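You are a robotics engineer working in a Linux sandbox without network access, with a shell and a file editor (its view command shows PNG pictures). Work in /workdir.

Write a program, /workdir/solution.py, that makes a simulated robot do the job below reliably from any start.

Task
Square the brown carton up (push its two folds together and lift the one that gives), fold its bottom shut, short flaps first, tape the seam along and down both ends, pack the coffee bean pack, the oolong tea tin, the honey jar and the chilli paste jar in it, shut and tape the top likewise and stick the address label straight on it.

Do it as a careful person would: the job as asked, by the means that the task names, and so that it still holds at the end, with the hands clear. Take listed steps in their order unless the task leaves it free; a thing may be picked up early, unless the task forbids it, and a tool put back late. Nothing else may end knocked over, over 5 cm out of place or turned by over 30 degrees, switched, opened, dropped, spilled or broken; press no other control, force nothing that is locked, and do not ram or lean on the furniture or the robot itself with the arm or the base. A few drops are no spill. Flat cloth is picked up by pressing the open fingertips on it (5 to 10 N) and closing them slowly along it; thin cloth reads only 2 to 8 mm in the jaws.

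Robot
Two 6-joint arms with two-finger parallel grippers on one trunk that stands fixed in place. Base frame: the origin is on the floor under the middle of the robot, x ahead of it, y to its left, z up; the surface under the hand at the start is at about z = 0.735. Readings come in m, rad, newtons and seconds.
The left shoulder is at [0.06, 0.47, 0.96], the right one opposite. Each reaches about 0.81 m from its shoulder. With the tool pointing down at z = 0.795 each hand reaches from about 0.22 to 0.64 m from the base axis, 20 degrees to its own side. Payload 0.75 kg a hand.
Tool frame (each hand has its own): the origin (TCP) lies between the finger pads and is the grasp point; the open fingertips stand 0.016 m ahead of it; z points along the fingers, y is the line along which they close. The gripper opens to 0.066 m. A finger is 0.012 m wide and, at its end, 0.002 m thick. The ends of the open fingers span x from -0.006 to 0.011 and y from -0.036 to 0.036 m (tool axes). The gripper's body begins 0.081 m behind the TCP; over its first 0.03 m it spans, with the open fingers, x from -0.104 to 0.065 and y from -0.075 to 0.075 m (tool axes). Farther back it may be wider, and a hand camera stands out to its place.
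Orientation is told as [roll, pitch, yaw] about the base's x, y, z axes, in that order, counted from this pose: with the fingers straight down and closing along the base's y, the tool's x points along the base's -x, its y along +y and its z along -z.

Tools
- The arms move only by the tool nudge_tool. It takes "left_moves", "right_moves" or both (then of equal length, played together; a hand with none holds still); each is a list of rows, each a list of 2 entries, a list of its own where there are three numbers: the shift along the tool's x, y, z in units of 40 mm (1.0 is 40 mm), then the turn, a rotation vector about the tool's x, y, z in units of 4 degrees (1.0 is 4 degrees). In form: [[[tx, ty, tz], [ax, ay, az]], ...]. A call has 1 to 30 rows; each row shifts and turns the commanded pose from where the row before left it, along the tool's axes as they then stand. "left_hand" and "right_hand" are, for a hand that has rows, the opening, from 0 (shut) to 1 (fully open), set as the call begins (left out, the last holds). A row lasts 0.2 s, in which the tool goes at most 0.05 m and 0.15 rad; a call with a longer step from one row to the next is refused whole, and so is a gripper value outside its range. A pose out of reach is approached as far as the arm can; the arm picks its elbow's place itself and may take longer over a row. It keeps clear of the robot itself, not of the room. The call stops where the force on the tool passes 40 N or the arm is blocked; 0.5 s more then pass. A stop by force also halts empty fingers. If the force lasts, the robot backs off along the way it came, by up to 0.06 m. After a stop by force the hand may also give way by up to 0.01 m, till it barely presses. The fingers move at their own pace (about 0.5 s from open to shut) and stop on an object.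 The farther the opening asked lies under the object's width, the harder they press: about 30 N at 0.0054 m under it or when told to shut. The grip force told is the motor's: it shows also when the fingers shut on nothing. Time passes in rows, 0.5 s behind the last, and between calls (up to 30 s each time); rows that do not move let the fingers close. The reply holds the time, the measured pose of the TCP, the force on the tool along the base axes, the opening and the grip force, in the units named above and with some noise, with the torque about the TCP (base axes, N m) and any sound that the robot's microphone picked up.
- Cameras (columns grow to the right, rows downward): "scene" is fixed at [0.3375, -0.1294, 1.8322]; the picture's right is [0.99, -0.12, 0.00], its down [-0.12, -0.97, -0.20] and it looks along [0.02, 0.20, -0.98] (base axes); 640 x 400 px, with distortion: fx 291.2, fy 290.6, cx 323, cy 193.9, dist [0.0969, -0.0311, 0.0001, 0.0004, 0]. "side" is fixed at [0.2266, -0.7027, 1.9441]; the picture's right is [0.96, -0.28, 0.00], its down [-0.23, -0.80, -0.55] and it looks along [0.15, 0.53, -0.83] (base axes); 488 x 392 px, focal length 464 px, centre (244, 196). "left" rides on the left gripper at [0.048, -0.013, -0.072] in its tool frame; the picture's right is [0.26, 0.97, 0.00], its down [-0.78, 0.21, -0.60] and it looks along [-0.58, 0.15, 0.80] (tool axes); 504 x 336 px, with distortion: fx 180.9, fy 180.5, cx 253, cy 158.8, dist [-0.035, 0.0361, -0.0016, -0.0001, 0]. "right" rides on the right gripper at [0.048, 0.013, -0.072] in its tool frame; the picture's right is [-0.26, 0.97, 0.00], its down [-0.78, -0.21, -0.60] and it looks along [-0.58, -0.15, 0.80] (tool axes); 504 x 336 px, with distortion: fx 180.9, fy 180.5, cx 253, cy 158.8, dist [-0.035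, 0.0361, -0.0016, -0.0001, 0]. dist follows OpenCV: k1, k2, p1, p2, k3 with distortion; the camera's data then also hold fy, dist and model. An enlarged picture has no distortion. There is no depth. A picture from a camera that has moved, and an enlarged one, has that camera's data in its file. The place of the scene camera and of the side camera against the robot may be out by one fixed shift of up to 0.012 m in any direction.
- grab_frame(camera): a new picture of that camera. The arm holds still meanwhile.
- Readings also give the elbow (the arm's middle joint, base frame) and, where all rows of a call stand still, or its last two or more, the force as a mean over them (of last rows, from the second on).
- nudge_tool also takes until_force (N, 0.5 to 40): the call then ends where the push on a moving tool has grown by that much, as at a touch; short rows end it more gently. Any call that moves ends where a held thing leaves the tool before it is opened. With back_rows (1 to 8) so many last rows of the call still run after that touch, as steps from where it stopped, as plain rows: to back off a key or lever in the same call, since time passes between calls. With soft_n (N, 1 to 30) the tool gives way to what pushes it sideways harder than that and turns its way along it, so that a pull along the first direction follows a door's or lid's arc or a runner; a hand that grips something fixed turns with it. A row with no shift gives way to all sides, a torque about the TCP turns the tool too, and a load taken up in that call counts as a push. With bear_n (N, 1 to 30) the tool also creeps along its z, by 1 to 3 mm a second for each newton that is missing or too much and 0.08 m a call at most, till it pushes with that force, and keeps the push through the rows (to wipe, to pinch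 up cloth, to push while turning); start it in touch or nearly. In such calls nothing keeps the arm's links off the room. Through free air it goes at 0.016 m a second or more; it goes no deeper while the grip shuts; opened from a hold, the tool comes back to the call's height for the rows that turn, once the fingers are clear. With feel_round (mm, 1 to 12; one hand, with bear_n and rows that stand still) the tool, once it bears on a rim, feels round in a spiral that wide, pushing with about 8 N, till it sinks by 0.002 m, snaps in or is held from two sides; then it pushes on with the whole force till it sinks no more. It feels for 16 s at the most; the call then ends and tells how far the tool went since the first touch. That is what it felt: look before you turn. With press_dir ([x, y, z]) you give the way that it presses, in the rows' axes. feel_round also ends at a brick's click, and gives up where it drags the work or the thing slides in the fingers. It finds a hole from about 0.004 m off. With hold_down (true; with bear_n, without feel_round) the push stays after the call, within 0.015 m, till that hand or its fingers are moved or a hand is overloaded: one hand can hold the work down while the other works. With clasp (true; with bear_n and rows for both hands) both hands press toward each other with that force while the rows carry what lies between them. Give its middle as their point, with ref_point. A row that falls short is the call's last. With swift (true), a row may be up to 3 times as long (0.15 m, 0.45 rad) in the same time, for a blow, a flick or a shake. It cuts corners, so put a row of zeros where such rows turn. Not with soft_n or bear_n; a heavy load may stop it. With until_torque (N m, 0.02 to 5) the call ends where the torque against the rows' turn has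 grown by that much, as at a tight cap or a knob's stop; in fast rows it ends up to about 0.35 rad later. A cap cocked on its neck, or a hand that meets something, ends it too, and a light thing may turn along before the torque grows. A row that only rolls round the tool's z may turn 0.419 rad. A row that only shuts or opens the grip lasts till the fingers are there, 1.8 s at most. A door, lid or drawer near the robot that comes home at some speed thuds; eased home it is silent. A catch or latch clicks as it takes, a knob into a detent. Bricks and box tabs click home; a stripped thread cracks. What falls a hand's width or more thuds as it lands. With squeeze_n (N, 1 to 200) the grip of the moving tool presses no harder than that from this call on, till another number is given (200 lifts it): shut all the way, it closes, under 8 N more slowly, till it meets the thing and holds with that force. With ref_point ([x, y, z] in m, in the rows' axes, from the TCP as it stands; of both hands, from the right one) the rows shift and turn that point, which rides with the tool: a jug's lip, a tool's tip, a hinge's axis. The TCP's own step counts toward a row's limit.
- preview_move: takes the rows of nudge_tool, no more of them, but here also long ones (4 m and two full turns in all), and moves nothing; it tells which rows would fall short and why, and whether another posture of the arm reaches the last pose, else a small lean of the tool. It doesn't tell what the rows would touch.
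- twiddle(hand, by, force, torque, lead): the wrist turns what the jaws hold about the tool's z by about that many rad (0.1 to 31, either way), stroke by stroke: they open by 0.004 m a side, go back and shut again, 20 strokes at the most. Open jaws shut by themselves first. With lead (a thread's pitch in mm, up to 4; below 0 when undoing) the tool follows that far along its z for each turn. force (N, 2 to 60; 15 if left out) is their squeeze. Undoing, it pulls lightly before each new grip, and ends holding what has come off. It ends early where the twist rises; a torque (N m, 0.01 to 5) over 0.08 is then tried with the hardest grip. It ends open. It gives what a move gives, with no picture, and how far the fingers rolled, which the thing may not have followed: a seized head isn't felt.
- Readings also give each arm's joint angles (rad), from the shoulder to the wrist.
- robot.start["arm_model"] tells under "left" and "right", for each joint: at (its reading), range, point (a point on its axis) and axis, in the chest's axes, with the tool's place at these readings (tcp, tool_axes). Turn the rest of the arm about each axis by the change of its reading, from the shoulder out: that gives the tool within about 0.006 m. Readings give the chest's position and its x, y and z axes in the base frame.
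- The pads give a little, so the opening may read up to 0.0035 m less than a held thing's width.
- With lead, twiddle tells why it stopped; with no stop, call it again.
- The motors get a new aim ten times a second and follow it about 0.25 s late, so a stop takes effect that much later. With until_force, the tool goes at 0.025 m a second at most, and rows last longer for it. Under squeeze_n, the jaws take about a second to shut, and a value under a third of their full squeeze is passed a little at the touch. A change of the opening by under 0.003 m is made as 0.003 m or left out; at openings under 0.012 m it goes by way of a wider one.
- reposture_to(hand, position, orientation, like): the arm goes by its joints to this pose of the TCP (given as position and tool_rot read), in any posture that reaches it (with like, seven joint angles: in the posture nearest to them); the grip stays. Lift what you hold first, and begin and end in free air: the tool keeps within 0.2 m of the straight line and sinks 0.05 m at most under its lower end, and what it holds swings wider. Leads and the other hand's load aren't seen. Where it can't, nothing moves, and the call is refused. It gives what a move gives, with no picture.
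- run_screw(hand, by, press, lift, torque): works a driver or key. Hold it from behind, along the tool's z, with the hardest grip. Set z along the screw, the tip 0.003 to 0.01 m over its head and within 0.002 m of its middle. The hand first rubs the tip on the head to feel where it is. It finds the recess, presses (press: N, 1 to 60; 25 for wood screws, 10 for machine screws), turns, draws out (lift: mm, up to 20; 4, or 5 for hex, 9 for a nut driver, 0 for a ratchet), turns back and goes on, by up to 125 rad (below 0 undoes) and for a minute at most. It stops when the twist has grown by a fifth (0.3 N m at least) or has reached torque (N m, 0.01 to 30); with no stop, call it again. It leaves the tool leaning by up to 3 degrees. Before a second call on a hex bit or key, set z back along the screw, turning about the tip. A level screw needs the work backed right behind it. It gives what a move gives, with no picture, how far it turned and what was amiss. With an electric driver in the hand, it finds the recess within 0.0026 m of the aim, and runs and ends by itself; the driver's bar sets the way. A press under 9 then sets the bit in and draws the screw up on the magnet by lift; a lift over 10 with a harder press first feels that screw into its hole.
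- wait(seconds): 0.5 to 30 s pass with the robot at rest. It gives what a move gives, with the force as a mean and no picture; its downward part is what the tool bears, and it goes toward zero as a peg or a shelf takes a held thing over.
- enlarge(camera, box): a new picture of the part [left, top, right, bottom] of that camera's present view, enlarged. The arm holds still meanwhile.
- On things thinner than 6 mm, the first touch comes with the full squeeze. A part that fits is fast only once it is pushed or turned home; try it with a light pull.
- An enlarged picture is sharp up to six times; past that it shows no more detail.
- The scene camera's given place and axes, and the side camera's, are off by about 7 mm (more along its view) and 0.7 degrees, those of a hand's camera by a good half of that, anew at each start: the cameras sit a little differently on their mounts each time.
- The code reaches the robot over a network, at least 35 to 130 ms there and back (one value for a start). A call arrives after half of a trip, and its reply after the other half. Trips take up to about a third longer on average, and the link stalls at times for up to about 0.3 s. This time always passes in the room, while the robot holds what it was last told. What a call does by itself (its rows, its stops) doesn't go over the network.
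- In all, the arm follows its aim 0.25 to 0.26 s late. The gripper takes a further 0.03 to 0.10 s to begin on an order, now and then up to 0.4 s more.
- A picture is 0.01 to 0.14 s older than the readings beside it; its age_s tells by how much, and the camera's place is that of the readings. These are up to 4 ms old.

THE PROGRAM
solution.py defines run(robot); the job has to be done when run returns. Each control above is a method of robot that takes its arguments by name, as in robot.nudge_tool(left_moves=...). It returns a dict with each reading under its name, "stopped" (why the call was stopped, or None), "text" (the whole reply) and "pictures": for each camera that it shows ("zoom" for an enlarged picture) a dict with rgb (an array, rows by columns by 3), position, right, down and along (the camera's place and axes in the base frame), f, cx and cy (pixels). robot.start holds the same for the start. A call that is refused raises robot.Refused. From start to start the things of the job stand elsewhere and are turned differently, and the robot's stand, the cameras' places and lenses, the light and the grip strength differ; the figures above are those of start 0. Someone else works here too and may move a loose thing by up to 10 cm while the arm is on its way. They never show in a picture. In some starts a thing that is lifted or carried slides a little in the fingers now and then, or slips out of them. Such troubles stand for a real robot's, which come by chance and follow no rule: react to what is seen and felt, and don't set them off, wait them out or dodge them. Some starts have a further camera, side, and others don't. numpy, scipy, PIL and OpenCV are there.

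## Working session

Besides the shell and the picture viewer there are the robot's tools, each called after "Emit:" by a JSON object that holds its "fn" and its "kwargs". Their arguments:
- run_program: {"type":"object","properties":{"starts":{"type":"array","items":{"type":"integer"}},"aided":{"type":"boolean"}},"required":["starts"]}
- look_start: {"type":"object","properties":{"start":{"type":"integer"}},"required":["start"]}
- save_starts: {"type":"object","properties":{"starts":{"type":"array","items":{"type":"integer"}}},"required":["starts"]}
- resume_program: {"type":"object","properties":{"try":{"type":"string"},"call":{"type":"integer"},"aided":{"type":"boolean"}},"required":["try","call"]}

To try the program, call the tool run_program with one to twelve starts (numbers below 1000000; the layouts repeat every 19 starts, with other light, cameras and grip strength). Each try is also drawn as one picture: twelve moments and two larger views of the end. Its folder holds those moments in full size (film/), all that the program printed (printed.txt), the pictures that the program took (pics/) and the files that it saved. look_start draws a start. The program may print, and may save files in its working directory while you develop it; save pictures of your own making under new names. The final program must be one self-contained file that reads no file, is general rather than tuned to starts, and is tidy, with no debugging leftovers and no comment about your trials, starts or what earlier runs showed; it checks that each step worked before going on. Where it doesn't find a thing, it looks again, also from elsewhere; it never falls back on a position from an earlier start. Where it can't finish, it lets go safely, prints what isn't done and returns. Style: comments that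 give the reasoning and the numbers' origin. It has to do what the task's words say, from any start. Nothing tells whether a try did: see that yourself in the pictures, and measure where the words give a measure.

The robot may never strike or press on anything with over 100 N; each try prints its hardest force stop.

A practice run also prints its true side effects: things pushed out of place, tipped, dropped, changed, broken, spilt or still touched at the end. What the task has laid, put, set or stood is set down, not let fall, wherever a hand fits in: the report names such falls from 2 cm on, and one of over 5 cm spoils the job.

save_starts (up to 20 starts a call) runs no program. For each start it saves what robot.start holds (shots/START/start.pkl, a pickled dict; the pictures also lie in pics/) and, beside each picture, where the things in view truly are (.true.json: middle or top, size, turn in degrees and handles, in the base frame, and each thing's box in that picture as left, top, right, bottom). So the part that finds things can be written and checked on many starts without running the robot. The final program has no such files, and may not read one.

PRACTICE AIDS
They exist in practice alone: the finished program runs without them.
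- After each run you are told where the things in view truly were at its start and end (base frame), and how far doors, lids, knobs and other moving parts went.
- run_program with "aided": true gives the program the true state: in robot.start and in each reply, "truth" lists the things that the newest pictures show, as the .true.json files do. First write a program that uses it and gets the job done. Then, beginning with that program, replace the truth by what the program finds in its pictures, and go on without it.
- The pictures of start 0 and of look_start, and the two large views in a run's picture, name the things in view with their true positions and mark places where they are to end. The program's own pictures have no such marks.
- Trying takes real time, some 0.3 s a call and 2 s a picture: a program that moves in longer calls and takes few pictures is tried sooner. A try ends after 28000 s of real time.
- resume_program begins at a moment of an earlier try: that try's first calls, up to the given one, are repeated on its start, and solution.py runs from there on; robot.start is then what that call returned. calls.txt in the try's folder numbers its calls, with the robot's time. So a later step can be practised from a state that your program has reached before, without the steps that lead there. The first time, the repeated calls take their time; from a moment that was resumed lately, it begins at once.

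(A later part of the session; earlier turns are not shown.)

```bash
cd /workdir && cat src/d_steps.py
```

```text
# --------------------------------------------------------------------- steps

SIDE = {"left": 1, "right": -1}
ROLLS = ((1, 1), (-1, -1), (1, -1), (-1, 1))
GUN_GRASP = vec(-0.073, -0.026, 0.004), rot_z(np.pi) @ DOWN
GUN_BALLS = np.array([[0.027 * np.cos(a), 0.027 * np.sin(a), 0, 0.027] for a in np.arange(8) * np.pi / 4]
                     + [[u, -0.026, 0, 0.022] for u in (-0.11, -0.145, -0.175)]
                     + [[0.07, -0.035, 0, 0.025], [0.1, -0.055, 0, 0.022]])
FINGER_ENDS = np.array([[x, y, TIP] for x in (-0.006, 0.007) for y in (-0.035, -0.033, 0.033, 0.035)])
LEFT_CORNER = vec(-0.005, 0.033, TIP)
# wall angle; left hand: height, roll, tilt, swing, lean
AT_FOLD = np.array([(20, 0, -12, 28, 45, 0), (30, 0.003, -8, 28, 60, 4), (45, 0.005, 0, 22, 85, 18),
                    (60, 0.005, 0, 10, 90, 28), (75, 0.005, 0, 0, 90, 35), (88, 0.005, 0, 0, 90, 40)])
ALONG = 0, -0.03, 0.03
FORK = 0.04


def left_at_fold(along, angle, gap, least=0.0):
    low, roll, tilt, swing, lean = (np.interp(angle, AT_FOLD[:, 0], column) for column in AT_FOLD.T[1:])
    across = rot_z(-swing * DEG) @ -Y
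    axes = rot_x(-lean * DEG) @ axes_zy(across * np.tan(tilt * DEG) - Z, -across) @ rot_y(roll * DEG)
    return posed(axes, LEFT_CORNER, vec(along, gap, max(low, least) - ((FINGER_ENDS - LEFT_CORNER) @ axes[2]).min()))


def outer_tip(roll):
    return vec(0, -0.033 * roll, TIP)


def right_fold(along, angle, reach=0.15):
    return vec(along, -0.22, CARD) + rot_x(-angle * DEG) @ -Y * reach


def right_at_fold(along, angle, gap, roll):
    return posed(axes_zx(Y * np.tan(15 * DEG) - Z, -X * roll), outer_tip(roll), right_fold(along, angle, 0.152 + gap))


def astride(along, angle, gap, roll, tilt, pitch):
    axes = rot_y(-pitch * DEG) @ axes_zx(Y * np.tan(tilt * DEG) - Z, -X * roll)
    fold = right_fold(along, angle)
    edge = fold + rot_x(-angle * DEG) @ -Z * CARD
    z = fold[2] + CARD - FORK * axes[2, 1] * roll + 0.006 * abs(axes[2, 0])
    slope = min(-axes[1, 2] / axes[2, 2], 1 / np.tan(angle * DEG))
    return posed(axes, vec(0, -FORK / 2 * roll, TIP), vec(along, edge[1] + max(edge[2] - z, 0) * slope - gap, z))


def aimed(head, dip, roll):
    return axes_zx(rot_z(head * DEG) @ rot_y(dip * DEG) @ X, roll * Z)


def tip_at(frame, axes, at):
    return compose(frame, posed(axes, POINT, at))


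def drawn_back(pose, distance):
    return shifted(pose, -pose[1][:, 2] * distance)


def flap_push(top, out, head, along, roll, angles, steepest=50):
    return [tip_at(top, aimed(head, np.clip(28 + a / 4, 28, steepest), roll),
                   on_flap(out, a, 0.06 - 0.008 * np.clip(a / 90, 0, 1)) + along) for a in angles]


def by_hand(stops):
    """Routes out of a list of stops, each a pose for both hands."""
    return {hand: [stop[hand] for stop in stops] for hand in HANDS}


class Job:
    def __init__(self, rig, eyes):
        self.rig, self.eyes = rig, eyes

    def begin(self, name, options, routes_of, what, opening, skip=()):
        """Looks at a thing and takes the hands to the start of the best of its routes: anew, if it has moved by then."""
        for _ in range(4):
            pose = self.eyes.look(name)
            option, routes = self.rig.enter(options, partial(routes_of, pose), what, (name, *skip), opening)
            if not self.eyes.moved(name):
                self.rig.settle(*routes, rounds=3)
                return pose, option, routes
        raise Trouble(f"the {name} does not stay in its place")

    def play(self, routes, first, last=None, **how):
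        return self.rig.move({hand: route[first:last] for hand, route in routes.items()}, **how)

    def park(self, *hands):
        """Takes hands out to their own side, where they hide nothing from the scene camera."""
        rig = self.rig
        for hand in hands:
            side = SIDE[hand]
            rig.enter((0.8, 0, 1.6), lambda yaw: {hand: [(vec(0.14, 0.7 * side, 1.12), rot_z(yaw * side) @ DOWN)] * 2}, "park")

    def get_ready(self):
        """Calibrates arms and cameras against each other, and finds the things."""
        rig, cameras = self.rig, self.eyes.cameras
        # Until then the hands' places are some centimetres in doubt: they keep over all that stands on the table.
        rig.room.put("all", BASE, (vec(0.6, 0, 0.78), vec(0.6, 1, 0.05)), (vec(0.8, 0, 0.87), vec(0.17, 0.8, 0.17)),
                     (vec(0.8, 0.8, 1), vec(0.31, 0.29, 1)))
        self.park(*HANDS)
        table, heights = self.eyes.take_stock()
        looks = []
        for hand in HANDS:
            for q in cameras.POSTURES:
                if rig.gaps(hand, [q], HANDS)[0] > 0.015:
                    rig.travel(hand, q)
                    looks.append((hand, *cameras.from_hand(hand), rig.arms[hand].way.copy()))
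            self.park(hand)
        sights, left = cameras.calibrate(table, heights, looks)
        if left > 0.4 * DEG or min(sum(sight[0] == hand for sight in sights) for hand in HANDS) < 6:
            raise Trouble("the cameras do not agree on where the arms are")
        rig.room.remove("all")
        self.eyes.take_stock()

    def work_place(self, height, taping=False):
        at = {name: pose[0][1] for name, pose in self.eyes.at.items()}
        clear = max(0.02, at["label"] + 0.4 if height < 0.9 else 0)
        y = clear if taping else min(clear, 0.09, min(at[name] for name in GOODS) - 0.31)
        x = max(0.4, self.eyes.corner[0] + 0.085)
        return vec(x, max(y, at["gun"] + 0.2, x - 0.415), height), np.eye(3)

    # ------------------------------------------------------------ squaring

    def make_room(self):
        """Slides the flat carton, under two fingertips, to where both hands fit at its folds."""
        rig, eyes = self.rig, self.eyes
        fold = Y * FLAT[1] - Z * FLAT[2], np.eye(3)
        folds = np.array([[x, y, 0, 0] for x in np.linspace(-FLAT[0], FLAT[0], 26) for y in (-FLAT[1], FLAT[1])])
        hands = np.concatenate([balls_at(pose, hand_balls(MAX_OPENING)) for along in ALONG for stop in ((2, 0.006), (30, -0.008))
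                                for pose in (compose(fold, left_at_fold(along, *stop)), compose(fold, right_at_fold(along, *stop, 1)))])

        def gaps(flats, balls):
            return rig.room.gaps(np.array([balls_at(flat, balls) for flat in flats]), ("carton", "table"))

        def fit(flats):
            return np.minimum(gaps(flats, hands).reshape(len(flats), len(ALONG), -1).min(2).max(1), 0.012)

        def target(flat):
            changes = np.array(list(product(np.arange(-4, 6) * 0.015, np.arange(-4, 6) * 0.01, np.arange(-6, 7) * 3 * DEG)))
            flats = [nudged(flat, change) for change in changes]
            x, yaw = flat[0][0] + changes[:, 0], heading(flat[1][:, 0]) + changes[:, 2]
            worth = (fit(flats) + np.minimum(gaps(flats, folds).min(1) - 0.005, 0) - np.abs(np.clip(x, max(0.365, eyes.corner[0] + 0.1), 0.47) - x)
                     - 0.03 * (np.hypot(*changes.T[:2]) + np.abs(x - 0.45) / 2) - 0.005 * (np.abs(changes[:, 2]) + np.abs(yaw)))
            return flats[worth.argmax()]

        def routes_of(_, option):
            dip, rolls = option
            flat = eyes.at["carton"]
            stops = [(flat, 0.04, 0), (flat, 0.006, 0), (flat, -0.001, 3), (to, -0.001, 3), (to, 0.04, 0)]
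            return {hand: [rig.pressing(hand, tip_at(BASE, aimed(-55 * side, dip, roll), place(pose, vec(-0.03, 0.15 * side, up + 0.005 - 0.002 * side))), -Z * force)
                           for pose, up, force in stops] for (hand, side), roll in zip(SIDE.items(), rolls)}

        for _ in range(3):
            eyes.look("carton")
            flat = eyes.at["carton"]
            P('   FIT', fit([flat]))  # DEV
            if fit([flat])[0] > 0.008 and flat[0][0] > 0.355:
                return
            to = target(flat)
            if max(apart(flat, to)) < 0.001:
                return
            P('   SLIDE', np.round((to[0] - flat[0]) * 1000), round((heading(to[1][:, 0]) - heading(flat[1][:, 0])) / DEG), fit([to]))  # DEV
            _, _, routes = self.begin("carton", [(82, rolls) for rolls in ROLLS], routes_of, "slide the flat carton", 0, ("table",))
            self.play(routes, 1, 2, step=0.012)
            self.play(routes, 2, 4, step=0.005)
            self.play(routes, 4, step=0.012)
            eyes.enter("carton", to)
            self.park(*HANDS)

    def square(self):
        for higher in (0, -0.001, 0.0007, 0, -0.001, 0, 0, 0):
            self.eyes.look("carton")
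            if self.eyes.carton.skew < 8:
                return
            if self.eyes.carton.skew > 83:
                self.make_room()
                self.squeeze(higher)
            else:
                self.open_out()
            self.park(*HANDS)
        raise Trouble("the carton does not open")

    def squeeze(self, higher):
        rig, eyes = self.rig, self.eyes
        raised = {hand: 0.0 for hand in HANDS}

        def hands(option, angle, gap, up=0.0):
            shift, along, roll = option
            fold = shifted(eyes.carton.left_fold(), -Y * shift * max(angle - 25, 0) / 35)
            poses = left_at_fold(along, angle, gap), right_at_fold(along, angle, min(gap, -0.008) if angle > 40 else gap, roll)
            return {hand: shifted(compose(fold, pose), Z * (raised[hand] + up)) for hand, pose in zip(HANDS, poses)}

        def routes_of(_, option):
            stops = ((2, 0.008, 0.05), (2, 0.006), (2, -0.007), (20, -0.012), (30, -0.009), (45, -0.004), (60, -0.002),
                     (45, -0.005), (30, -0.005), (20, -0.004), (20, 0.008), (20, 0.01, 0.06))
            return by_hand([hands(option, *stop) for stop in stops])

        _, option, _ = self.begin("carton", list(product((0, 0.03, 0.06, 0.09), ALONG, (1, -1))), routes_of, "squeeze the folds", MAX_OPENING, ("table",))
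        points = {"left": LEFT_CORNER, "right": outer_tip(option[2])}

        def span():
            return norm(np.subtract(*(place(rig.pose(hand), points[hand]) for hand in HANDS)))

        def told():  # DEV
            return round(span() * 1000, 1), *[np.round(rig.miss(hand, points[hand]) * 1000, 1) for hand in HANDS], *[np.round(rig.force(hand)) for hand in HANDS]  # DEV

        rig.move(hands(option, 2, 0.007, 0.012), step=0.015)
        rig.settle(*HANDS)
        touch = hands(option, 2, 0.006)
        touch["right"] = shifted(touch["right"], -Z * 0.0078)
        rig.move({hand: shifted(pose, -Z * 0.004) for hand, pose in touch.items()}, step=0.005)
        for hand, more in (("left", 0.0005), ("right", higher)):
            raised[hand] = np.clip(place(rig.pose(hand), points[hand])[2] - place(touch[hand], points[hand])[2], -0.003, 0.003) + more
        rig.move(hands(option, 2, 0.003), step=0.005)
        for hand in HANDS:
            rig.settle(hand, point=points[hand], within=vec(0.002, 0.0015, 0.0006), rounds=8)
        P('   SET', np.round([raised[hand] * 1000 for hand in HANDS], 1), *told())  # DEV
        rig.swivel({hand: -eyes.carton.top[1][:, 1] * side * 0.01 for hand, side in SIDE.items()})
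        flat = span()
        P('   FLAT', *told())  # DEV
        if DRY: flat = 0.37  # DEV
        push, opened = 0.007, False
        while not opened and flat > 0.361 and push < 0.04 and abs(rig.force("right")[1]) < 27:
            push += 0.005
            raised["left"] += 0.001 + np.clip((rig.force("left")[2] - 6) / 3000, -0.002, 0.005)
            if not all(rig.move(hands(option, angle, -push), step=0.008) for angle in (8, 20)):
                break
            P('   PUSH', round(push * 1000), round(raised["left"] * 1000, 1), *told())  # DEV
            opened = flat - span() > 0.0023
            if DRY: opened, flat = True, span() + 0.005  # DEV
        self.eyes.note("20")  # DEV
        raised["left"] = 0.0
        if opened and flat - span() < 0.02:
            routes = routes_of(None, option)
            self.play(routes, 3, 7, step=0.006)
            self.eyes.note("60")  # DEV
            self.play(routes, 7, step=0.008)
            eyes.expect(**lying_at(eyes.carton.left_fold(), 72))
        else:
            rig.move(by_hand([hands(option, *stop) for stop in ((12, -0.008), (1, -0.005), (2, 0.006), (2, 0.008, 0.05))]), step=0.006)

    def open_out(self):
        rig, eyes = self.rig, self.eyes

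        def fold_at(shift):
            return shifted(eyes.carton.left_fold(), Y * (0.004 - shift))

        def together(option, angle, down=-1.0, away=0.0, up=0.0):
            shift, along, roll, tilt, pitch = option
            start = np.clip(90 - eyes.carton.skew, 10, 80)
            angle, steep = max(angle, start), max(start, 42)
            fold = shifted(fold_at(shift * np.clip((angle - steep) / (85 - steep), 0, 1)), Z * up)
            high, slope = np.interp(angle, (22, 42, 60, 90), (0.0055, 0.0095, 0.014, 0.03)), max(angle, 35) * DEG
            left = left_at_fold(along, angle, (CARD - (high - CARD) * np.cos(slope)) / np.sin(slope), high)
            right = astride(along, angle, away, roll, tilt, pitch * min(angle / 90, 1) ** 2)
            spring = Y * np.interp(angle, (start, 99), (0, 4))
            return {"left": rig.pressing("left", compose(fold, left), -spring), "right": rig.pressing("right", compose(fold, right), spring - Z * down)}

        def alone(option, angle, down, more=0.0):
            shift, along, roll, tilt, pitch = option
            arc = right_fold(0, angle) - right_fold(0, 99) + Y * more - Z * (MAX_OPENING - FORK) / 2 * np.sin(tilt * DEG)
            return rig.pressing("right", compose(fold_at(shift), shifted(astride(along, 99, 0, roll, tilt, pitch), arc)), Y * 2 * (down > 2) - Z * down)

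        def back(option, more):
            way = [alone(option, *stop, more) for stop in ((122, 1.5), (110, 1), (98, 0), (90, -1))]
            return way + [shifted(way[-1], Z * 0.045)]

        def routes_of(_, option):
            stops = (0, -1, 0.016, 0.05), (0, -1, 0.016), (0,), (30,), (42, 0), (56, 0.5), (70, 1.5), (85, 3), (92, 5), (99, 7)
            routes = by_hand([together(option, *stop) for stop in stops])
            routes["left"] += [drawn_back(routes["left"][-1], 0.025), shifted(drawn_back(routes["left"][-1], 0.07), Z * 0.03)]
            routes["right"] += [alone(option, *stop) for stop in ((99, 7), (108, 5), (118, 3.5), (127, 3), (135, 3))] + back(option, 0)
            return routes

        def is_free(shift):
            walls = [[x, y + np.cos(angle * DEG) * r, np.sin(angle * DEG) * r, 0.012] for y, angle in ((0, 43), (-0.22, 100))
                     for x in np.linspace(-0.13, 0.13, 10) for r in np.linspace(0.03, 0.155, 7)]
            return fold_at(shift)[0][1] > 0.03 and rig.room.gaps(balls_at(fold_at(shift), np.array(walls)), ("carton", "table")).min() > 0

        wanted = eyes.carton.left_fold()[0][1] - 0.11 - self.work_place(1)[0][1]
        shifts = sorted(filter(is_free, np.arange(0, 0.125, 0.015)), key=lambda s: abs(s - wanted)) or [0.06]
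        options = [(shift, along, *right) for shift in shifts for along in ALONG for right in ((1, 20, 12), (1, 20, 25), (1, 28, 25), (1, 22, 0), (-1, 22, 25))]
< truncated lines 283-481 >
... [gun(0.01, 0.04, lean - 5), gun(-0.1, 0.1, lean - 5)]}, step=0.012)
        self.feel_gun()
        rig.move({"left": shifted(rig.goal("left"), Z * 0.09 + Y * 0.03)}, step=0.015)

    # ------------------------------------------------------ moving the carton

    def push(self, plan, opening=0):
        """Two fingertips on the walls slide and turn the carton. plan(top) gives the touches, each (wall's normal,
        place along it), the angle and the shift."""
        def routes_of(_, option):
            dip, rolls = option
            top, half = self.eyes.carton.lid()
            touches, angle, shift = plan(top)
            touches = sorted(touches, key=lambda t: -(rot_z(angle / 2) @ top[1] @ (t[0] * half + t[1]))[1])

            def tips(t, gap, up):
                axes = rot_z(angle * t) @ top[1]
                swivel = heading(axes[:, 0]) / DEG if opening else 0
                return {hand: posed(aimed(swivel - 90 * side, dip, roll), POINT, top[0] + shift * t + Z * up + axes @ (
                            along + out * (half + gap + 0.005 + 0.007 * abs((axes @ out)[0]))))
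                        for (hand, side), roll, (out, along) in zip(SIDE.items(), rolls, touches)}

            stops = [(0, 0.012, 0.04), (0, 0.012, -0.018)] + [(t, 0, -0.018) for t in np.linspace(0, 1, 9)]
            return by_hand([tips(*stop) for stop in stops + [(1, 0.012, -0.018), (1, 0.015, 0.04)]])

        top, _, routes = self.begin("carton", [(dip, rolls) for dip in (55, 45, 36, 28) for rolls in ROLLS], routes_of, "move the carton", opening)
        self.play(routes, 1, 3, step=0.015)
        self.play(routes, 3, step=0.012)
        lid = self.eyes.carton.lid()[0]
        _, angle, shift = plan(lid)
        self.eyes.expect(top=(lid[0] + shift + rot_z(angle) @ (top[0] - lid[0]), rot_z(angle) @ top[1]))

    def turn(self, out, yaw, to):
        """Turns the carton to the heading `yaw`, by pushing on two walls like a spanner."""
        def plan(top):
            angle = wrap(yaw - heading(top[1][:, 0]))
            along = np.cross(Z, out) * np.sign(angle) * (0.06 if out[0] else 0.045)
            return [(out, along), (-out, -along)], angle, (to[0] - top[0]) * (X + Y)

        self.push(plan)

    def turn_round(self, to):
        self.turn(X, 100 * DEG, to)
        self.turn(Y, np.pi, to)
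        at, axes = self.eyes.carton.top
        self.eyes.expect(top=(at, axes @ rot_z(np.pi)))

    def shove(self, to):
        def off(top):
            return (to[0] - top[0]) * (X + Y), -heading(top[1][:, 0])

        for _ in range(4):
            shift, askew = off(self.eyes.look("carton"))
            out = -np.sign(shift[0]) * X
            if abs(askew) > 25 * DEG:
                self.turn(Y, 0, to)
            elif abs(shift[1]) > 0.015 or abs(askew) > 6 * DEG:
                self.push(lambda top: ([(Y, 0 * X), (-Y, 0 * X)], off(top)[1], off(top)[0] * Y), MAX_OPENING)
            elif abs(shift[0]) > 0.015:
                self.push(lambda top: ([(out, Y * 0.08), (out, -Y * 0.08)], off(top)[1], off(top)[0] * X))
            else:
                return

    def lay_down(self, at):
        """Takes the carton, which stands on its top flaps, by its end walls and lays it down, those flaps to the robot."""
        rig = self.rig
        pivot = vec(-0.058, 0, -0.026)
        edge = vec(WIDE + CARD / 2, 0, -2 * HALF_HIGH - FLAP)

        def routes_of(top, roll):
            start, end = place(top, edge) * vec(1, 1, 0), vec(at[0] - HALF_HIGH - FLAP, at[1], 0)

            def hands(angle, gap, up):
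                t = min(angle / 55, 1)
                axes = rot_z(heading(top[1][:, 0]) * (1 - t))
                middle = start + (end - start) * t + Z * (TABLE + up) + axes @ rot_y(angle * DEG) @ (pivot - edge)
                return {hand: tip_at((middle, axes), axes_zx(-Y * side - Z * np.tan(6 * DEG), rot_y((angle + roll) * DEG) @ X),
                                     Y * side * (LONG + CARD / 2 + 0.001 + gap)) for hand, side in SIDE.items()}

            stops = [(0, 0.025, 0.03), (0, 0.008, 0), (0, -0.009, 0)] + [(a, -0.009, 0.006) for a in (5, 15, 25, 35, 45, 55)]
            stops += [(a, -0.009, 0.002) for a in (65, 75, 85)] + [(90, -0.009, -0.002), (90, 0.012, 0), (90, 0.02, 0.08)]
            return by_hand([hands(*stop) for stop in stops])

        _, _, routes = self.begin("carton", (0, 30, 45, -30), routes_of, "lay the carton down", 0)
        self.play(routes, 1, 2, step=0.015)
        rig.settle(*HANDS, rounds=2)
        self.play(routes, 2, 3, step=0.005)
        self.play(routes, 3, 9, step=0.008, turn=0.06)
        self.eyes.note("55")  # DEV
        self.play(routes, 9, 13, step=0.008, turn=0.06)
        self.play(routes, 13)
        self.eyes.expect(**lying_at((vec(at[0], at[1] + LONG, TABLE), np.eye(3)), 0), upper=(0,) * 4, lower=(90,) * 4)

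    @staticmethod
    def pinches(top, lean, across, rolls, back=0.0, angle=0):
        """Both hands at the short flaps; the fingers lean toward -x of the carton and the flaps are turned by angle."""
        z = -Z * np.cos(lean * DEG) - X * np.sin(lean * DEG)
        return {hand: compose(top, with_flap(Y * side, angle, (vec(across, side * LONG, 0.046) - z * back, axes_zy(z, roll * Y))))
                for (hand, side), roll in zip(SIDE.items(), rolls)}

    def stand_up(self, height):
        """Pinches the short flaps of the lying carton and stands it up, those flaps on top at `height`."""
        rig = self.rig

        def upright(top, x):
            return vec(x, top[0][1], height), rot_z(heading(top[1][:, 1]) - np.pi / 2)

        def routes_of(top, option):
            lean, x, spread = option
            end = upright(top, x)

            def carried(t):
                at, axes = between(top, end, t)
                low = (WIDE + CARD / 2) * np.cos(t * np.pi / 2) + (height - TABLE) * np.sin(t * np.pi / 2)
                return vec(*at[:2], TABLE + low + 0.018), axes

            stops = [(top, 0.06, 0), (top, 0, 0)] + [(carried(t), 0, spread * t) for t in np.linspace(0, 1, 9)]
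            return by_hand([self.pinches(box, lean, 0.022, ROLLS[0], *stop) for box, *stop in stops + [(shifted(end, -Z * 0.001), 0, spread)]]
                           + [self.pinches(end, 0, 0, ROLLS[0], back, spread * 0.7) for back in (0.02, 0.055)])

        places = [x for x in (0.38, 0.36, 0.34, 0.32, 0.3, 0.4) if x > self.eyes.corner[0] + 0.03]
        options = [(lean, x, spread) for spread in (0, -12, -24) for x in places for lean in (27, 20, 35, 14)]
        top, option, routes = self.begin("carton", options, routes_of, "stand the carton up", 0.035)
        self.play(routes, 1, 2, step=0.012)
        rig.settle(*HANDS)
        rig.grip({hand: 0 for hand in HANDS})
        self.eyes.note("pinched")  # DEV
        self.play(routes, 2, 11, step=0.015, turn=0.07)
        self.eyes.note("air")  # DEV
        self.play(routes, 11, 12, step=0.004)
        rig.grip({hand: 0.025 for hand in HANDS})
        self.play(routes, 12, step=0.015)
        self.eyes.expect(top=upright(top, option[1]), upper=(0, 0, option[2] * 0.46, option[2] * 0.46))

    def carry(self, to, splay=0):
        """Carries the open carton by its short flaps to the pose `to`, and bends them outward if asked."""
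        rig = self.rig

        def routes_of(top, option):
            lean, rolls = option
            stops = [(top, 0.055, 0), (top, 0, 0), (shifted(top, Z * 0.012), 0, 0), (shifted(to, Z * 0.012), 0, 0), (to, 0, 0)]
            stops += [(to, 0, splay * t) for t in (0.25, 0.5, 0.75, 1, 0.75, 0.55)] + [(to, 0.06, splay * 0.55)]
            return by_hand([self.pinches(box, lean, 0, rolls, back, angle) for box, back, angle in stops])

        _, _, routes = self.begin("carton", [(lean, rolls) for lean in (-20, -30, -10, -40) for rolls in ROLLS[:2]], routes_of, "carry the carton", 0.03)
        self.play(routes, 1, 2, step=0.012)
        rig.settle(*HANDS, rounds=2)
        rig.grip({hand: 0 for hand in HANDS})
        self.play(routes, 2, 4, step=0.012)
        self.play(routes, 4, 11, step=0.006, turn=0.07)
        rig.grip({hand: 0.025 for hand in HANDS})
        self.play(routes, 11, step=0.015)
        self.eyes.expect(top=to, upper=(0, 0, splay * 0.46, splay * 0.46))

    # ------------------------------------------------------ goods and label

    def pack(self, name):
        rig, top = self.rig, self.eyes.look("carton")
        width, length, height, slot = GOODS[name]
        floor = TABLE + 0.008 - top[0][2]
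        grasp = vec(0, 0, height - 0.017)
        slide = 0.0 if slot > 0.05 else 0.011

        def routes_of(item, option):
            tilt, roll, yaw = option

            def tool(frame, at, least=-90):
                axes = axes_zx(rot_x(-max(tilt, least) * DEG) @ -Z, roll * Y)
                return compose(frame, posed(axes, vec(0, 0, TIP - 0.004), at + grasp))

            here = item[0], item[1] @ rot_z(yaw * DEG)
            over = min(slot + 0.08, 0.05)
            way = [tool(here, Z * up) for up in (0.05, 0, 0.095)]
            way += [tool((0.6 * here[0] * (X + Y) + 0.4 * top[0] * (X + Y) + Z * top[0][2], between(here, top, 0.5)[1]), Z * 0.085)]
            way += [tool(top, vec(0, over + 0.07, 0.085), 15), tool(top, vec(0, over, 0.08), 20), tool(top, vec(0, slot + slide, -0.01), 0)]
            way += [tool(top, vec(0, t, floor + up)) for t, up in (
                (slot + slide, 0.045), (slot + slide, 0.004), (slot, 0.003), (slot, -0.001), (slot, 0.03))]
            return {"left": way + [tool(top, vec(0, over, 0.03), 15)]}

        yaws = range(0, 360, 30) if width == length else (0, 180)
        options = [(tilt, roll, yaw) for tilt in (10, 20, 0, 30, -12) for roll in (1, -1) for yaw in yaws]
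        _, _, routes = self.begin(name, options, routes_of, "pack the " + name, width + 0.012, ("right",))
        self.play(routes, 1, 2, step=0.012)
        rig.settle("left", rounds=2)
        rig.grip({"left": 0}, rows=5, squeeze_n=15)
        self.play(routes, 2, 3, step=0.015)
        self.play(routes, 3, 7, step=0.018)
        rig.settle("left", rounds=3)
        self.play(routes, 7, 10, step=0.008)
        rig.settle("left", rounds=1)
        self.play(routes, 10, 11, step=0.002)
        self.eyes.note("down")  # DEV
        rig.grip({"left": width + 0.008}, squeeze_n=200)
        self.play(routes, 11, step=0.012)
        self.eyes.enter(name, compose(top, (vec(0, slot, floor), np.eye(3))))

    def stick_label(self):
        rig, arm = self.rig, self.rig.arms["right"]
        middle = vec(-0.034, 0, CARD)

        def pinch(frame, at, dip, roll, head=0):
            return tip_at(frame, axes_zy(rot_z(head * DEG) @ rot_y(dip * DEG) @ X, roll * Z), at)

        def taking(label, option):
            ahead = rot_z(option[2] * DEG) @ X
            return {"right": [pinch(label, vec(-0.044, 0, z) - ahead * back, *option) for back, z in ((0.03, 0.0065), (0, 0.0005), (0, 0.006), (0, 0.1))]}

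        def laying(top, option):
            return {"right": [pinch(top, middle + vec(0, y, z), *option[:2], option[2] + 90) for y, z in ((-0.06, 0.13), (-0.07, 0.085), (-0.044, 0.019))]}

        options = [(dip, roll, head) for head in (0, -20, 20, -35, 35) for dip in (42, 35) for roll in (1, -1)]
        options = [option for option in options if rig.merit("right", laying(self.eyes.carton.top, option)["right"], ("carton", *HANDS))[0] > 0.45]
        _, option, routes = self.begin("label", options, taking, "take the label", 0.025)
        self.play(routes, 1, 2, step=0.008)
        rig.settle("right", rounds=3)
        self.play(routes, 2, 3, step=0.002, opening={"right": 0})
        rig.grip({"right": 0})
        self.play(routes, 3, step=0.006)
        self.eyes.note("label up")  # DEV
        tool = rig.goal("right")
        arm.load = balls_at(invert(tool), np.array([[*place(tool, POINT) + vec(0.6, 0, -0.8) * r, 0.035] for r in (0.03, 0.06, 0.085)]))

        top, _, routes = self.begin("carton", [option], laying, "lay the label on", None, ("table",))
        self.play(routes, 1, step=0.006)
        arm.load = NO_BALLS
        rig.settle("right", rounds=2)
        self.eyes.note("label laid")  # DEV

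        def tip(side, x, y, z, roll):
            return tip_at(top, aimed(-90 * side, 60, roll), middle + vec(x, y * side, z))

        def dabs(roll):
            return {"left": [tip(1, 0, 0.045, 0.03, roll)] + [tip(1, 0, y, z, roll) for y in (0.045, 0.022, 0) for z in (0.008, -0.008, 0.008)]}

        _, routes = rig.enter((1, -1), dabs, "press the label", ("carton", "right", *GOODS), 0)
        rig.settle("left", rounds=2)
        self.play(routes, 1, -1, step=0.006)
        rig.grip({"right": 0.012})
        rig.move({"right": drawn_back(rig.goal("right"), 0.02)}, step=0.004)
        rig.move({"right": drawn_back(rig.goal("right"), 0.05)}, step=0.01)
        rig.move({"left": shifted(rig.goal("left"), Z * 0.04)}, step=0.01)
        self.eyes.note("label free")  # DEV

        def strokes(rolls):
            stops = [(0, 0.012, 0.03)] + [(x, y, z) for x in (0, -0.027, 0.027) for y, z in ((0.007, 0.008), (0.007, -0.008), (0.052, -0.008), (0.052, 0.008))]
            return {hand: [tip(side, *stop, roll) for stop in stops + [(0.027, 0.06, 0.06)]] for (hand, side), roll in zip(SIDE.items(), rolls)}

        _, routes = rig.enter(ROLLS, strokes, "smooth the label", ("carton", *GOODS), 0)
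        rig.settle(*HANDS, rounds=2)
        self.play(routes, 1, step=0.008)

    # ----------------------------------------------------------- the whole job

    def tape(self, to):
        for half in range(2):
            if half:
                self.turn_round(to)
            self.shove(to)
            self.hold()
            self.take_gun()
            self.strip()
            self.return_gun()
            self.eyes.stage(f"strip{half}")  # DEV

    def steps(self):
        inverted, upright = self.work_place(0.912), self.work_place(0.838)
        return [("square", self.square), ("line1", self.line_up), ("up1", partial(self.stand_up, 0.912)), ("carry1", partial(self.carry, inverted)),
                ("short1", self.fold_short), ("long1", self.fold_long), ("tape1", partial(self.tape, inverted)),
                ("lay", partial(self.lay_down, vec(0.47, inverted[0][1], 0))), ("up2", partial(self.stand_up, 0.838)),
                ("carry2", partial(self.carry, upright, -70)), ("splay", partial(self.bend_long, 0, -70, -26)),
                ("park", partial(self.park, "right")), *((name.split()[0], partial(self.pack, name)) for name in GOODS),
                ("packed", partial(self.rig.room.remove, *GOODS)), ("unsplay", partial(self.bend_long, -26, 9, -3)), ("short2", partial(self.fold_short, -50)), ("long2", self.fold_long),
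                ("tape2", partial(self.tape, self.work_place(0.838, True))), ("back", partial(self.shove, upright)), ("label", self.stick_label), ("end", partial(self.park, *HANDS))]
```

```bash
cd /workdir && sed -n 280,485p src/d_steps.py
```

```text
        wanted = eyes.carton.left_fold()[0][1] - 0.11 - self.work_place(1)[0][1]
        shifts = sorted(filter(is_free, np.arange(0, 0.125, 0.015)), key=lambda s: abs(s - wanted)) or [0.06]
        options = [(shift, along, *right) for shift in shifts for along in ALONG for right in ((1, 20, 12), (1, 20, 25), (1, 28, 25), (1, 22, 0), (-1, 22, 25))]
        _, option, routes = self.begin("carton", options, routes_of, "open the carton out", MAX_OPENING, ("table",))
        self.play(routes, 1, 2, step=0.012, opening={"right": FORK})
        rig.settle(*HANDS, point=LEFT_CORNER, within=0.001)
        self.play(routes, 2, 8, step=0.006)
        self.eyes.note("85")  # DEV
        self.play(routes, 8, 10, step=0.006)
        self.eyes.note("99")  # DEV
        rig.move({"right": routes["right"][10]}, step=0.003, opening={"right": MAX_OPENING})
        self.eyes.note("42")  # DEV
        rig.move({"left": routes["left"][10:]}, step=0.012)
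        eyes.expect(**lying_at(fold_at(option[0]), -5))
        self.park("left")
        self.eyes.note("alone")  # DEV
        if rig.miss("right")[2] < 0.005 and not DRY:
            rig.move({"right": shifted(rig.goal("right"), Z * 0.06)})
            eyes.expect(**lying_at(fold_at(option[0]), 65))
            return
        rig.move({"right": routes["right"][11:15]}, step=0.006)
        more = 0.0
        while rig.pose("right")[0][2] > alone(option, 133, 0)[0][2] and more < 0.04 and not DRY:
            self.eyes.note("137")  # DEV
            more += 0.007
            rig.move({"right": alone(option, 135, 3, more)}, step=0.005)
        P('   MORE', more, round((rig.pose("right")[0][2] - alone(option, 135, 0)[0][2]) * 1000, 1))  # DEV
        self.eyes.note("137")  # DEV
        rig.move({"right": back(option, more)}, step=0.007)
        eyes.expect(**lying_at(fold_at(option[0] - more - 0.01), 3))

    def line_up(self):
        """Pushes the lying carton by its upper flap's edge to where the hands have room between it and the robot."""
        def plan(top):
            out = -X if top[0][0] < 0.46 else X
            return [(out, Y * 0.07), (out, -Y * 0.07)], -heading(top[1][:, 0]), X * (0.462 - 0.05 * (top[0][1] + LONG) - top[0][0])

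        for _ in range(3):
            self.eyes.look("carton")
            _, askew, shift = plan(self.eyes.carton.lid()[0])
            if -0.03 < shift[0] < 0.008 and abs(askew) < 7 * DEG:
                return
            self.push(plan)

    # --------------------------------------------------------------- flaps

    def fold_short(self, start=-25):
        def routes_of(top, rolls):
            return {hand: flap_push(top, Y * side, -90 * side, 0, roll, (start, 0, 30, 60, 90, 97, 70, 25), 45)
                    for (hand, side), roll in zip(SIDE.items(), rolls)}

        _, _, routes = self.begin("carton", ROLLS, routes_of, "fold the short flaps", 0)
        self.play(routes, 1, 6, step=0.01)
        self.play(routes, 6, step=0.015)
        self.eyes.expect(upper=(*self.eyes.carton.upper[:2], 46, 46))

    def fold_long(self):
        rig = self.rig

        def fork(angle, roll):
            return posed(aimed(-90, 45, roll), POINT, on_flap(Y, angle, 0.035, 0.006) + X * WIDE)

        def routes_of(top, rolls):
            right = [tip_at(top, aimed(90, 45, rolls[1]), on_flap(-Y, a, 0.05, 0.006) - X * 0.03) for a in (-10, 36, 66, 93)]
            left = [shifted(fork(-10, rolls[0]), Y * 0.03)] + [fork(a, rolls[0]) for a in (30, 60, 87)]
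            return {"left": [compose(top, p) for p in left + [with_flap(X, 40, left[-1])]], "right": right}

        top, rolls, routes = self.begin("carton", ROLLS, routes_of, "take the far flap", 0.025)
        rig.grip({"right": 0}, rows=1)
        self.play(routes, 1, 4, step=0.008)
        rig.settle(*HANDS, rounds=2)
        rig.grip({"left": 0})
        self.eyes.note("forked")  # DEV

        def turned(*angles):
            return [compose(top, with_flap(X, a, fork(87, rolls[0]))) for a in angles]

        rig.move({"left": turned(10, 20, 30, 41)}, step=0.005, turn=0.06)
        rig.move({"right": shifted(rig.goal("right"), top[1] @ vec(-0.01, -0.08, 0.05))}, step=0.015)
        self.eyes.expect(upper=(35, 0, 87, 50))
        self.eyes.note("right off")  # DEV

        def near(option):
            return {"right": flap_push(top, -X, option[0], Y * 0.055, option[1], (-25, 0, 25, 50, 70, 90))}

        _, routes = rig.enter([(head, roll) for head in (50, 60, 40, 70) for roll in (-1, 1)], near, "fold the near flap", ("carton", "left"), 0)
        rig.settle("right", rounds=3)
        self.play(routes, 1, step=0.008)
        rig.move({"right": shifted(rig.goal("right"), -Z * 0.02)}, step=0.008)
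        self.eyes.note("near shut")  # DEV
        rig.move({"left": turned(25, 10)}, step=0.008)
        rig.grip({"left": 0.022}, rows=2)
        rig.move({"left": drawn_back(rig.goal("left"), 0.09)}, step=0.012)
        self.eyes.expect(upper=(15, 90, 90, 90))

        def far(option):
            return {"left": flap_push(top, X, option[0], Y * 0.088, option[1], (-22, 0, 25, 50, 70, 90, 100))}

        _, pushed = rig.enter([(head, roll) for head in (-110, -100, -90, -80) for roll in (-1, 1)], far, "fold the far flap", ("carton", "right"), 0)
        rig.settle("left", rounds=3)
        self.play(pushed, 1, step=0.008)
        self.eyes.note("far shut")  # DEV
        rig.move({"right": routes["right"][:2:-1], "left": pushed["left"][5:2:-1]}, step=0.012)
        rig.move({hand: shifted(rig.goal(hand), Z * 0.05 + Y * side * 0.05) for hand, side in SIDE.items()})
        self.eyes.expect(upper=(48, 48, 60, 60))

    def bend_long(self, start, end, rest):
        """Two fingertips push the long flaps from the angle `start` to `end`; the pushes cancel, so the carton stays."""
        sense = np.sign(start - end)

        def routes_of(top, option):
            dip, rolls = option
            arc = [(a, 0.06) for a in np.r_[start + 18 * sense, np.linspace(start, end, 5), np.linspace(end, start, 4)[1:3]]]
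            return {hand: [shifted(tip_at(top, aimed(-90 * side, dip, roll), on_flap(X * side, a, r, -0.007 * sense) + Y * side * 0.004), Z * up)
                           for (a, r), up in zip([arc[0]] + arc + [arc[-1]], [0.045] + [0] * len(arc) + [0.06])]
                    for (hand, side), roll in zip(SIDE.items(), rolls)}

        _, _, routes = self.begin("carton", [(dip, rolls) for dip in (50, 42) for rolls in ROLLS], routes_of, "bend the long flaps", 0)
        self.play(routes, 1, 7, step=0.008)
        self.play(routes, 7, step=0.012)
        self.eyes.expect(upper=(rest, rest, *self.eyes.carton.upper[2:]))

    # -------------------------------------------------------------- taping

    def hold(self):
        def routes_of(top, option):
            on = tip_at(top, aimed(-90, *option), vec(0, 0.072, CARD))
            return {"left": [shifted(on, Z * 0.075), shifted(on, -Z * 0.018)]}

        _, _, routes = self.begin("carton", [(dip, roll) for dip in (55, 48) for roll in (1, -1)], routes_of, "hold the flaps", MAX_OPENING)
        self.play(routes, 1, step=0.008)
        self.eyes.expect(upper=(90,) * 4)

    def take_gun(self):
        rig = self.rig

        def routes_of(gun, _):
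            return {"right": [shifted(compose(gun, GUN_GRASP), Z * up) for up in (0.07, 0, 0.04, 0.16)]}

        self.gun_place, _, routes = self.begin("gun", [0], routes_of, "take the tape gun", 0.04)
        self.play(routes, 1, 2, step=0.012)
        rig.settle("right")
        rig.grip({"right": 0}, rows=5)
        self.play(routes, 2, step=0.015)
        rig.room.remove("gun")
        self.grasp = GUN_GRASP
        self.feel_gun()

    def feel_gun(self):
        self.grasp = self.eyes.gun_in_hand(self.grasp)
        self.rig.arms["right"].load = balls_at(invert(self.grasp), GUN_BALLS)

    def return_gun(self):
        rig = self.rig
        droop = np.arctan2(self.grasp[1][0, 2], -self.grasp[1][2, 2])
        nose = vec(ROLLER[0] + ROLLER_RADIUS, 0, -0.029)

        def down(angle):
            at = nose + rot_y(angle) @ (self.grasp[0] * vec(1, 1, 0) + Z * GUN_GRASP[0][2] - nose)
            return compose(self.gun_place, (at, GUN_GRASP[1]))

        rig.enter([0], lambda _: {"right": [shifted(down(droop), Z * 0.04)] * 2}, "put the tape gun back")
        rig.settle("right", rounds=3)
        rig.move({"right": [down(droop * t) for t in (1, 0.75, 0.5, 0.25, 0.05)]}, step=0.01)
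        rig.move({"right": shifted(down(0), -Z * 0.002)}, step=0.004)
        rig.grip({"right": 0.04})
        rig.arms["right"].load = NO_BALLS
        rig.move({"right": shifted(rig.goal("right"), Z * 0.1)})
        self.eyes.enter("gun", self.gun_place)

    def strip(self):
        rig, top = self.rig, self.eyes.look("carton")
        wall = -(LONG + CARD / 2 + ROLLER_RADIUS)

        def gun(s, z, lean):
            u = -Z * np.cos(lean * DEG) - Y * np.sin(lean * DEG)
            return compose(top, compose(posed(np.c_[u, np.cross(u, X), -X], ROLLER, vec(0, s, z + CARD)), self.grasp))

        def up_the_wall(lean):
            return {"right": [gun(wall - 0.025, -0.035, lean), gun(wall + 0.014, -0.035, lean), gun(wall, 0.03, lean)]}

        def along_the_top(lean):
            return {"right": [gun(-0.104, 0.03, lean), gun(-0.104, 0, lean), gun(0.025, 0, lean - 5)]}

        lean, _ = rig.enter((-56, -50, -62), up_the_wall, "tape the wall", ("carton", "table", "left"))
        rig.settle("right", rounds=3)
        self.feel_gun()
        rig.move({"right": gun(wall - 0.01, -0.035, lean)}, step=0.012)
        rig.settle("right", rounds=2)
        rig.move({"right": gun(wall + 0.014, -0.035, lean)}, step=0.005)
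        self.eyes.note("on wall")  # DEV
        rig.move({"right": gun(wall + 0.014, 0.003, lean)}, step=0.005)
        rig.move({"right": [gun(wall - 0.006, 0.0, lean), gun(wall - 0.004, 0.03, lean)]}, step=0.01)
        lean, _, tracks = rig.choose((-5, 5, -15), along_the_top, "tape the top", ("carton", "left"))
        rig.swing("right", tracks["right"][0], place(invert(self.grasp), ROLLER))
        self.feel_gun()
        rig.move({"right": gun(-0.104, 0.022, lean)})
        rig.settle("right", rounds=2)
        rig.move({"right": gun(-0.104, ROLLER_RADIUS - 0.018, lean)}, step=0.005)
        rig.move({"right": gun(0.025, ROLLER_RADIUS - 0.018, lean - 5)}, step=0.006)
        self.eyes.note("rolled")  # DEV
        rig.move({"right": [gun(0.01, 0.04, lean - 5), gun(-0.1, 0.1, lean - 5)]}, step=0.012)
        self.feel_gun()
        rig.move({"left": shifted(rig.goal("left"), Z * 0.09 + Y * 0.03)}, step=0.015)

    # ------------------------------------------------------ moving the carton
```

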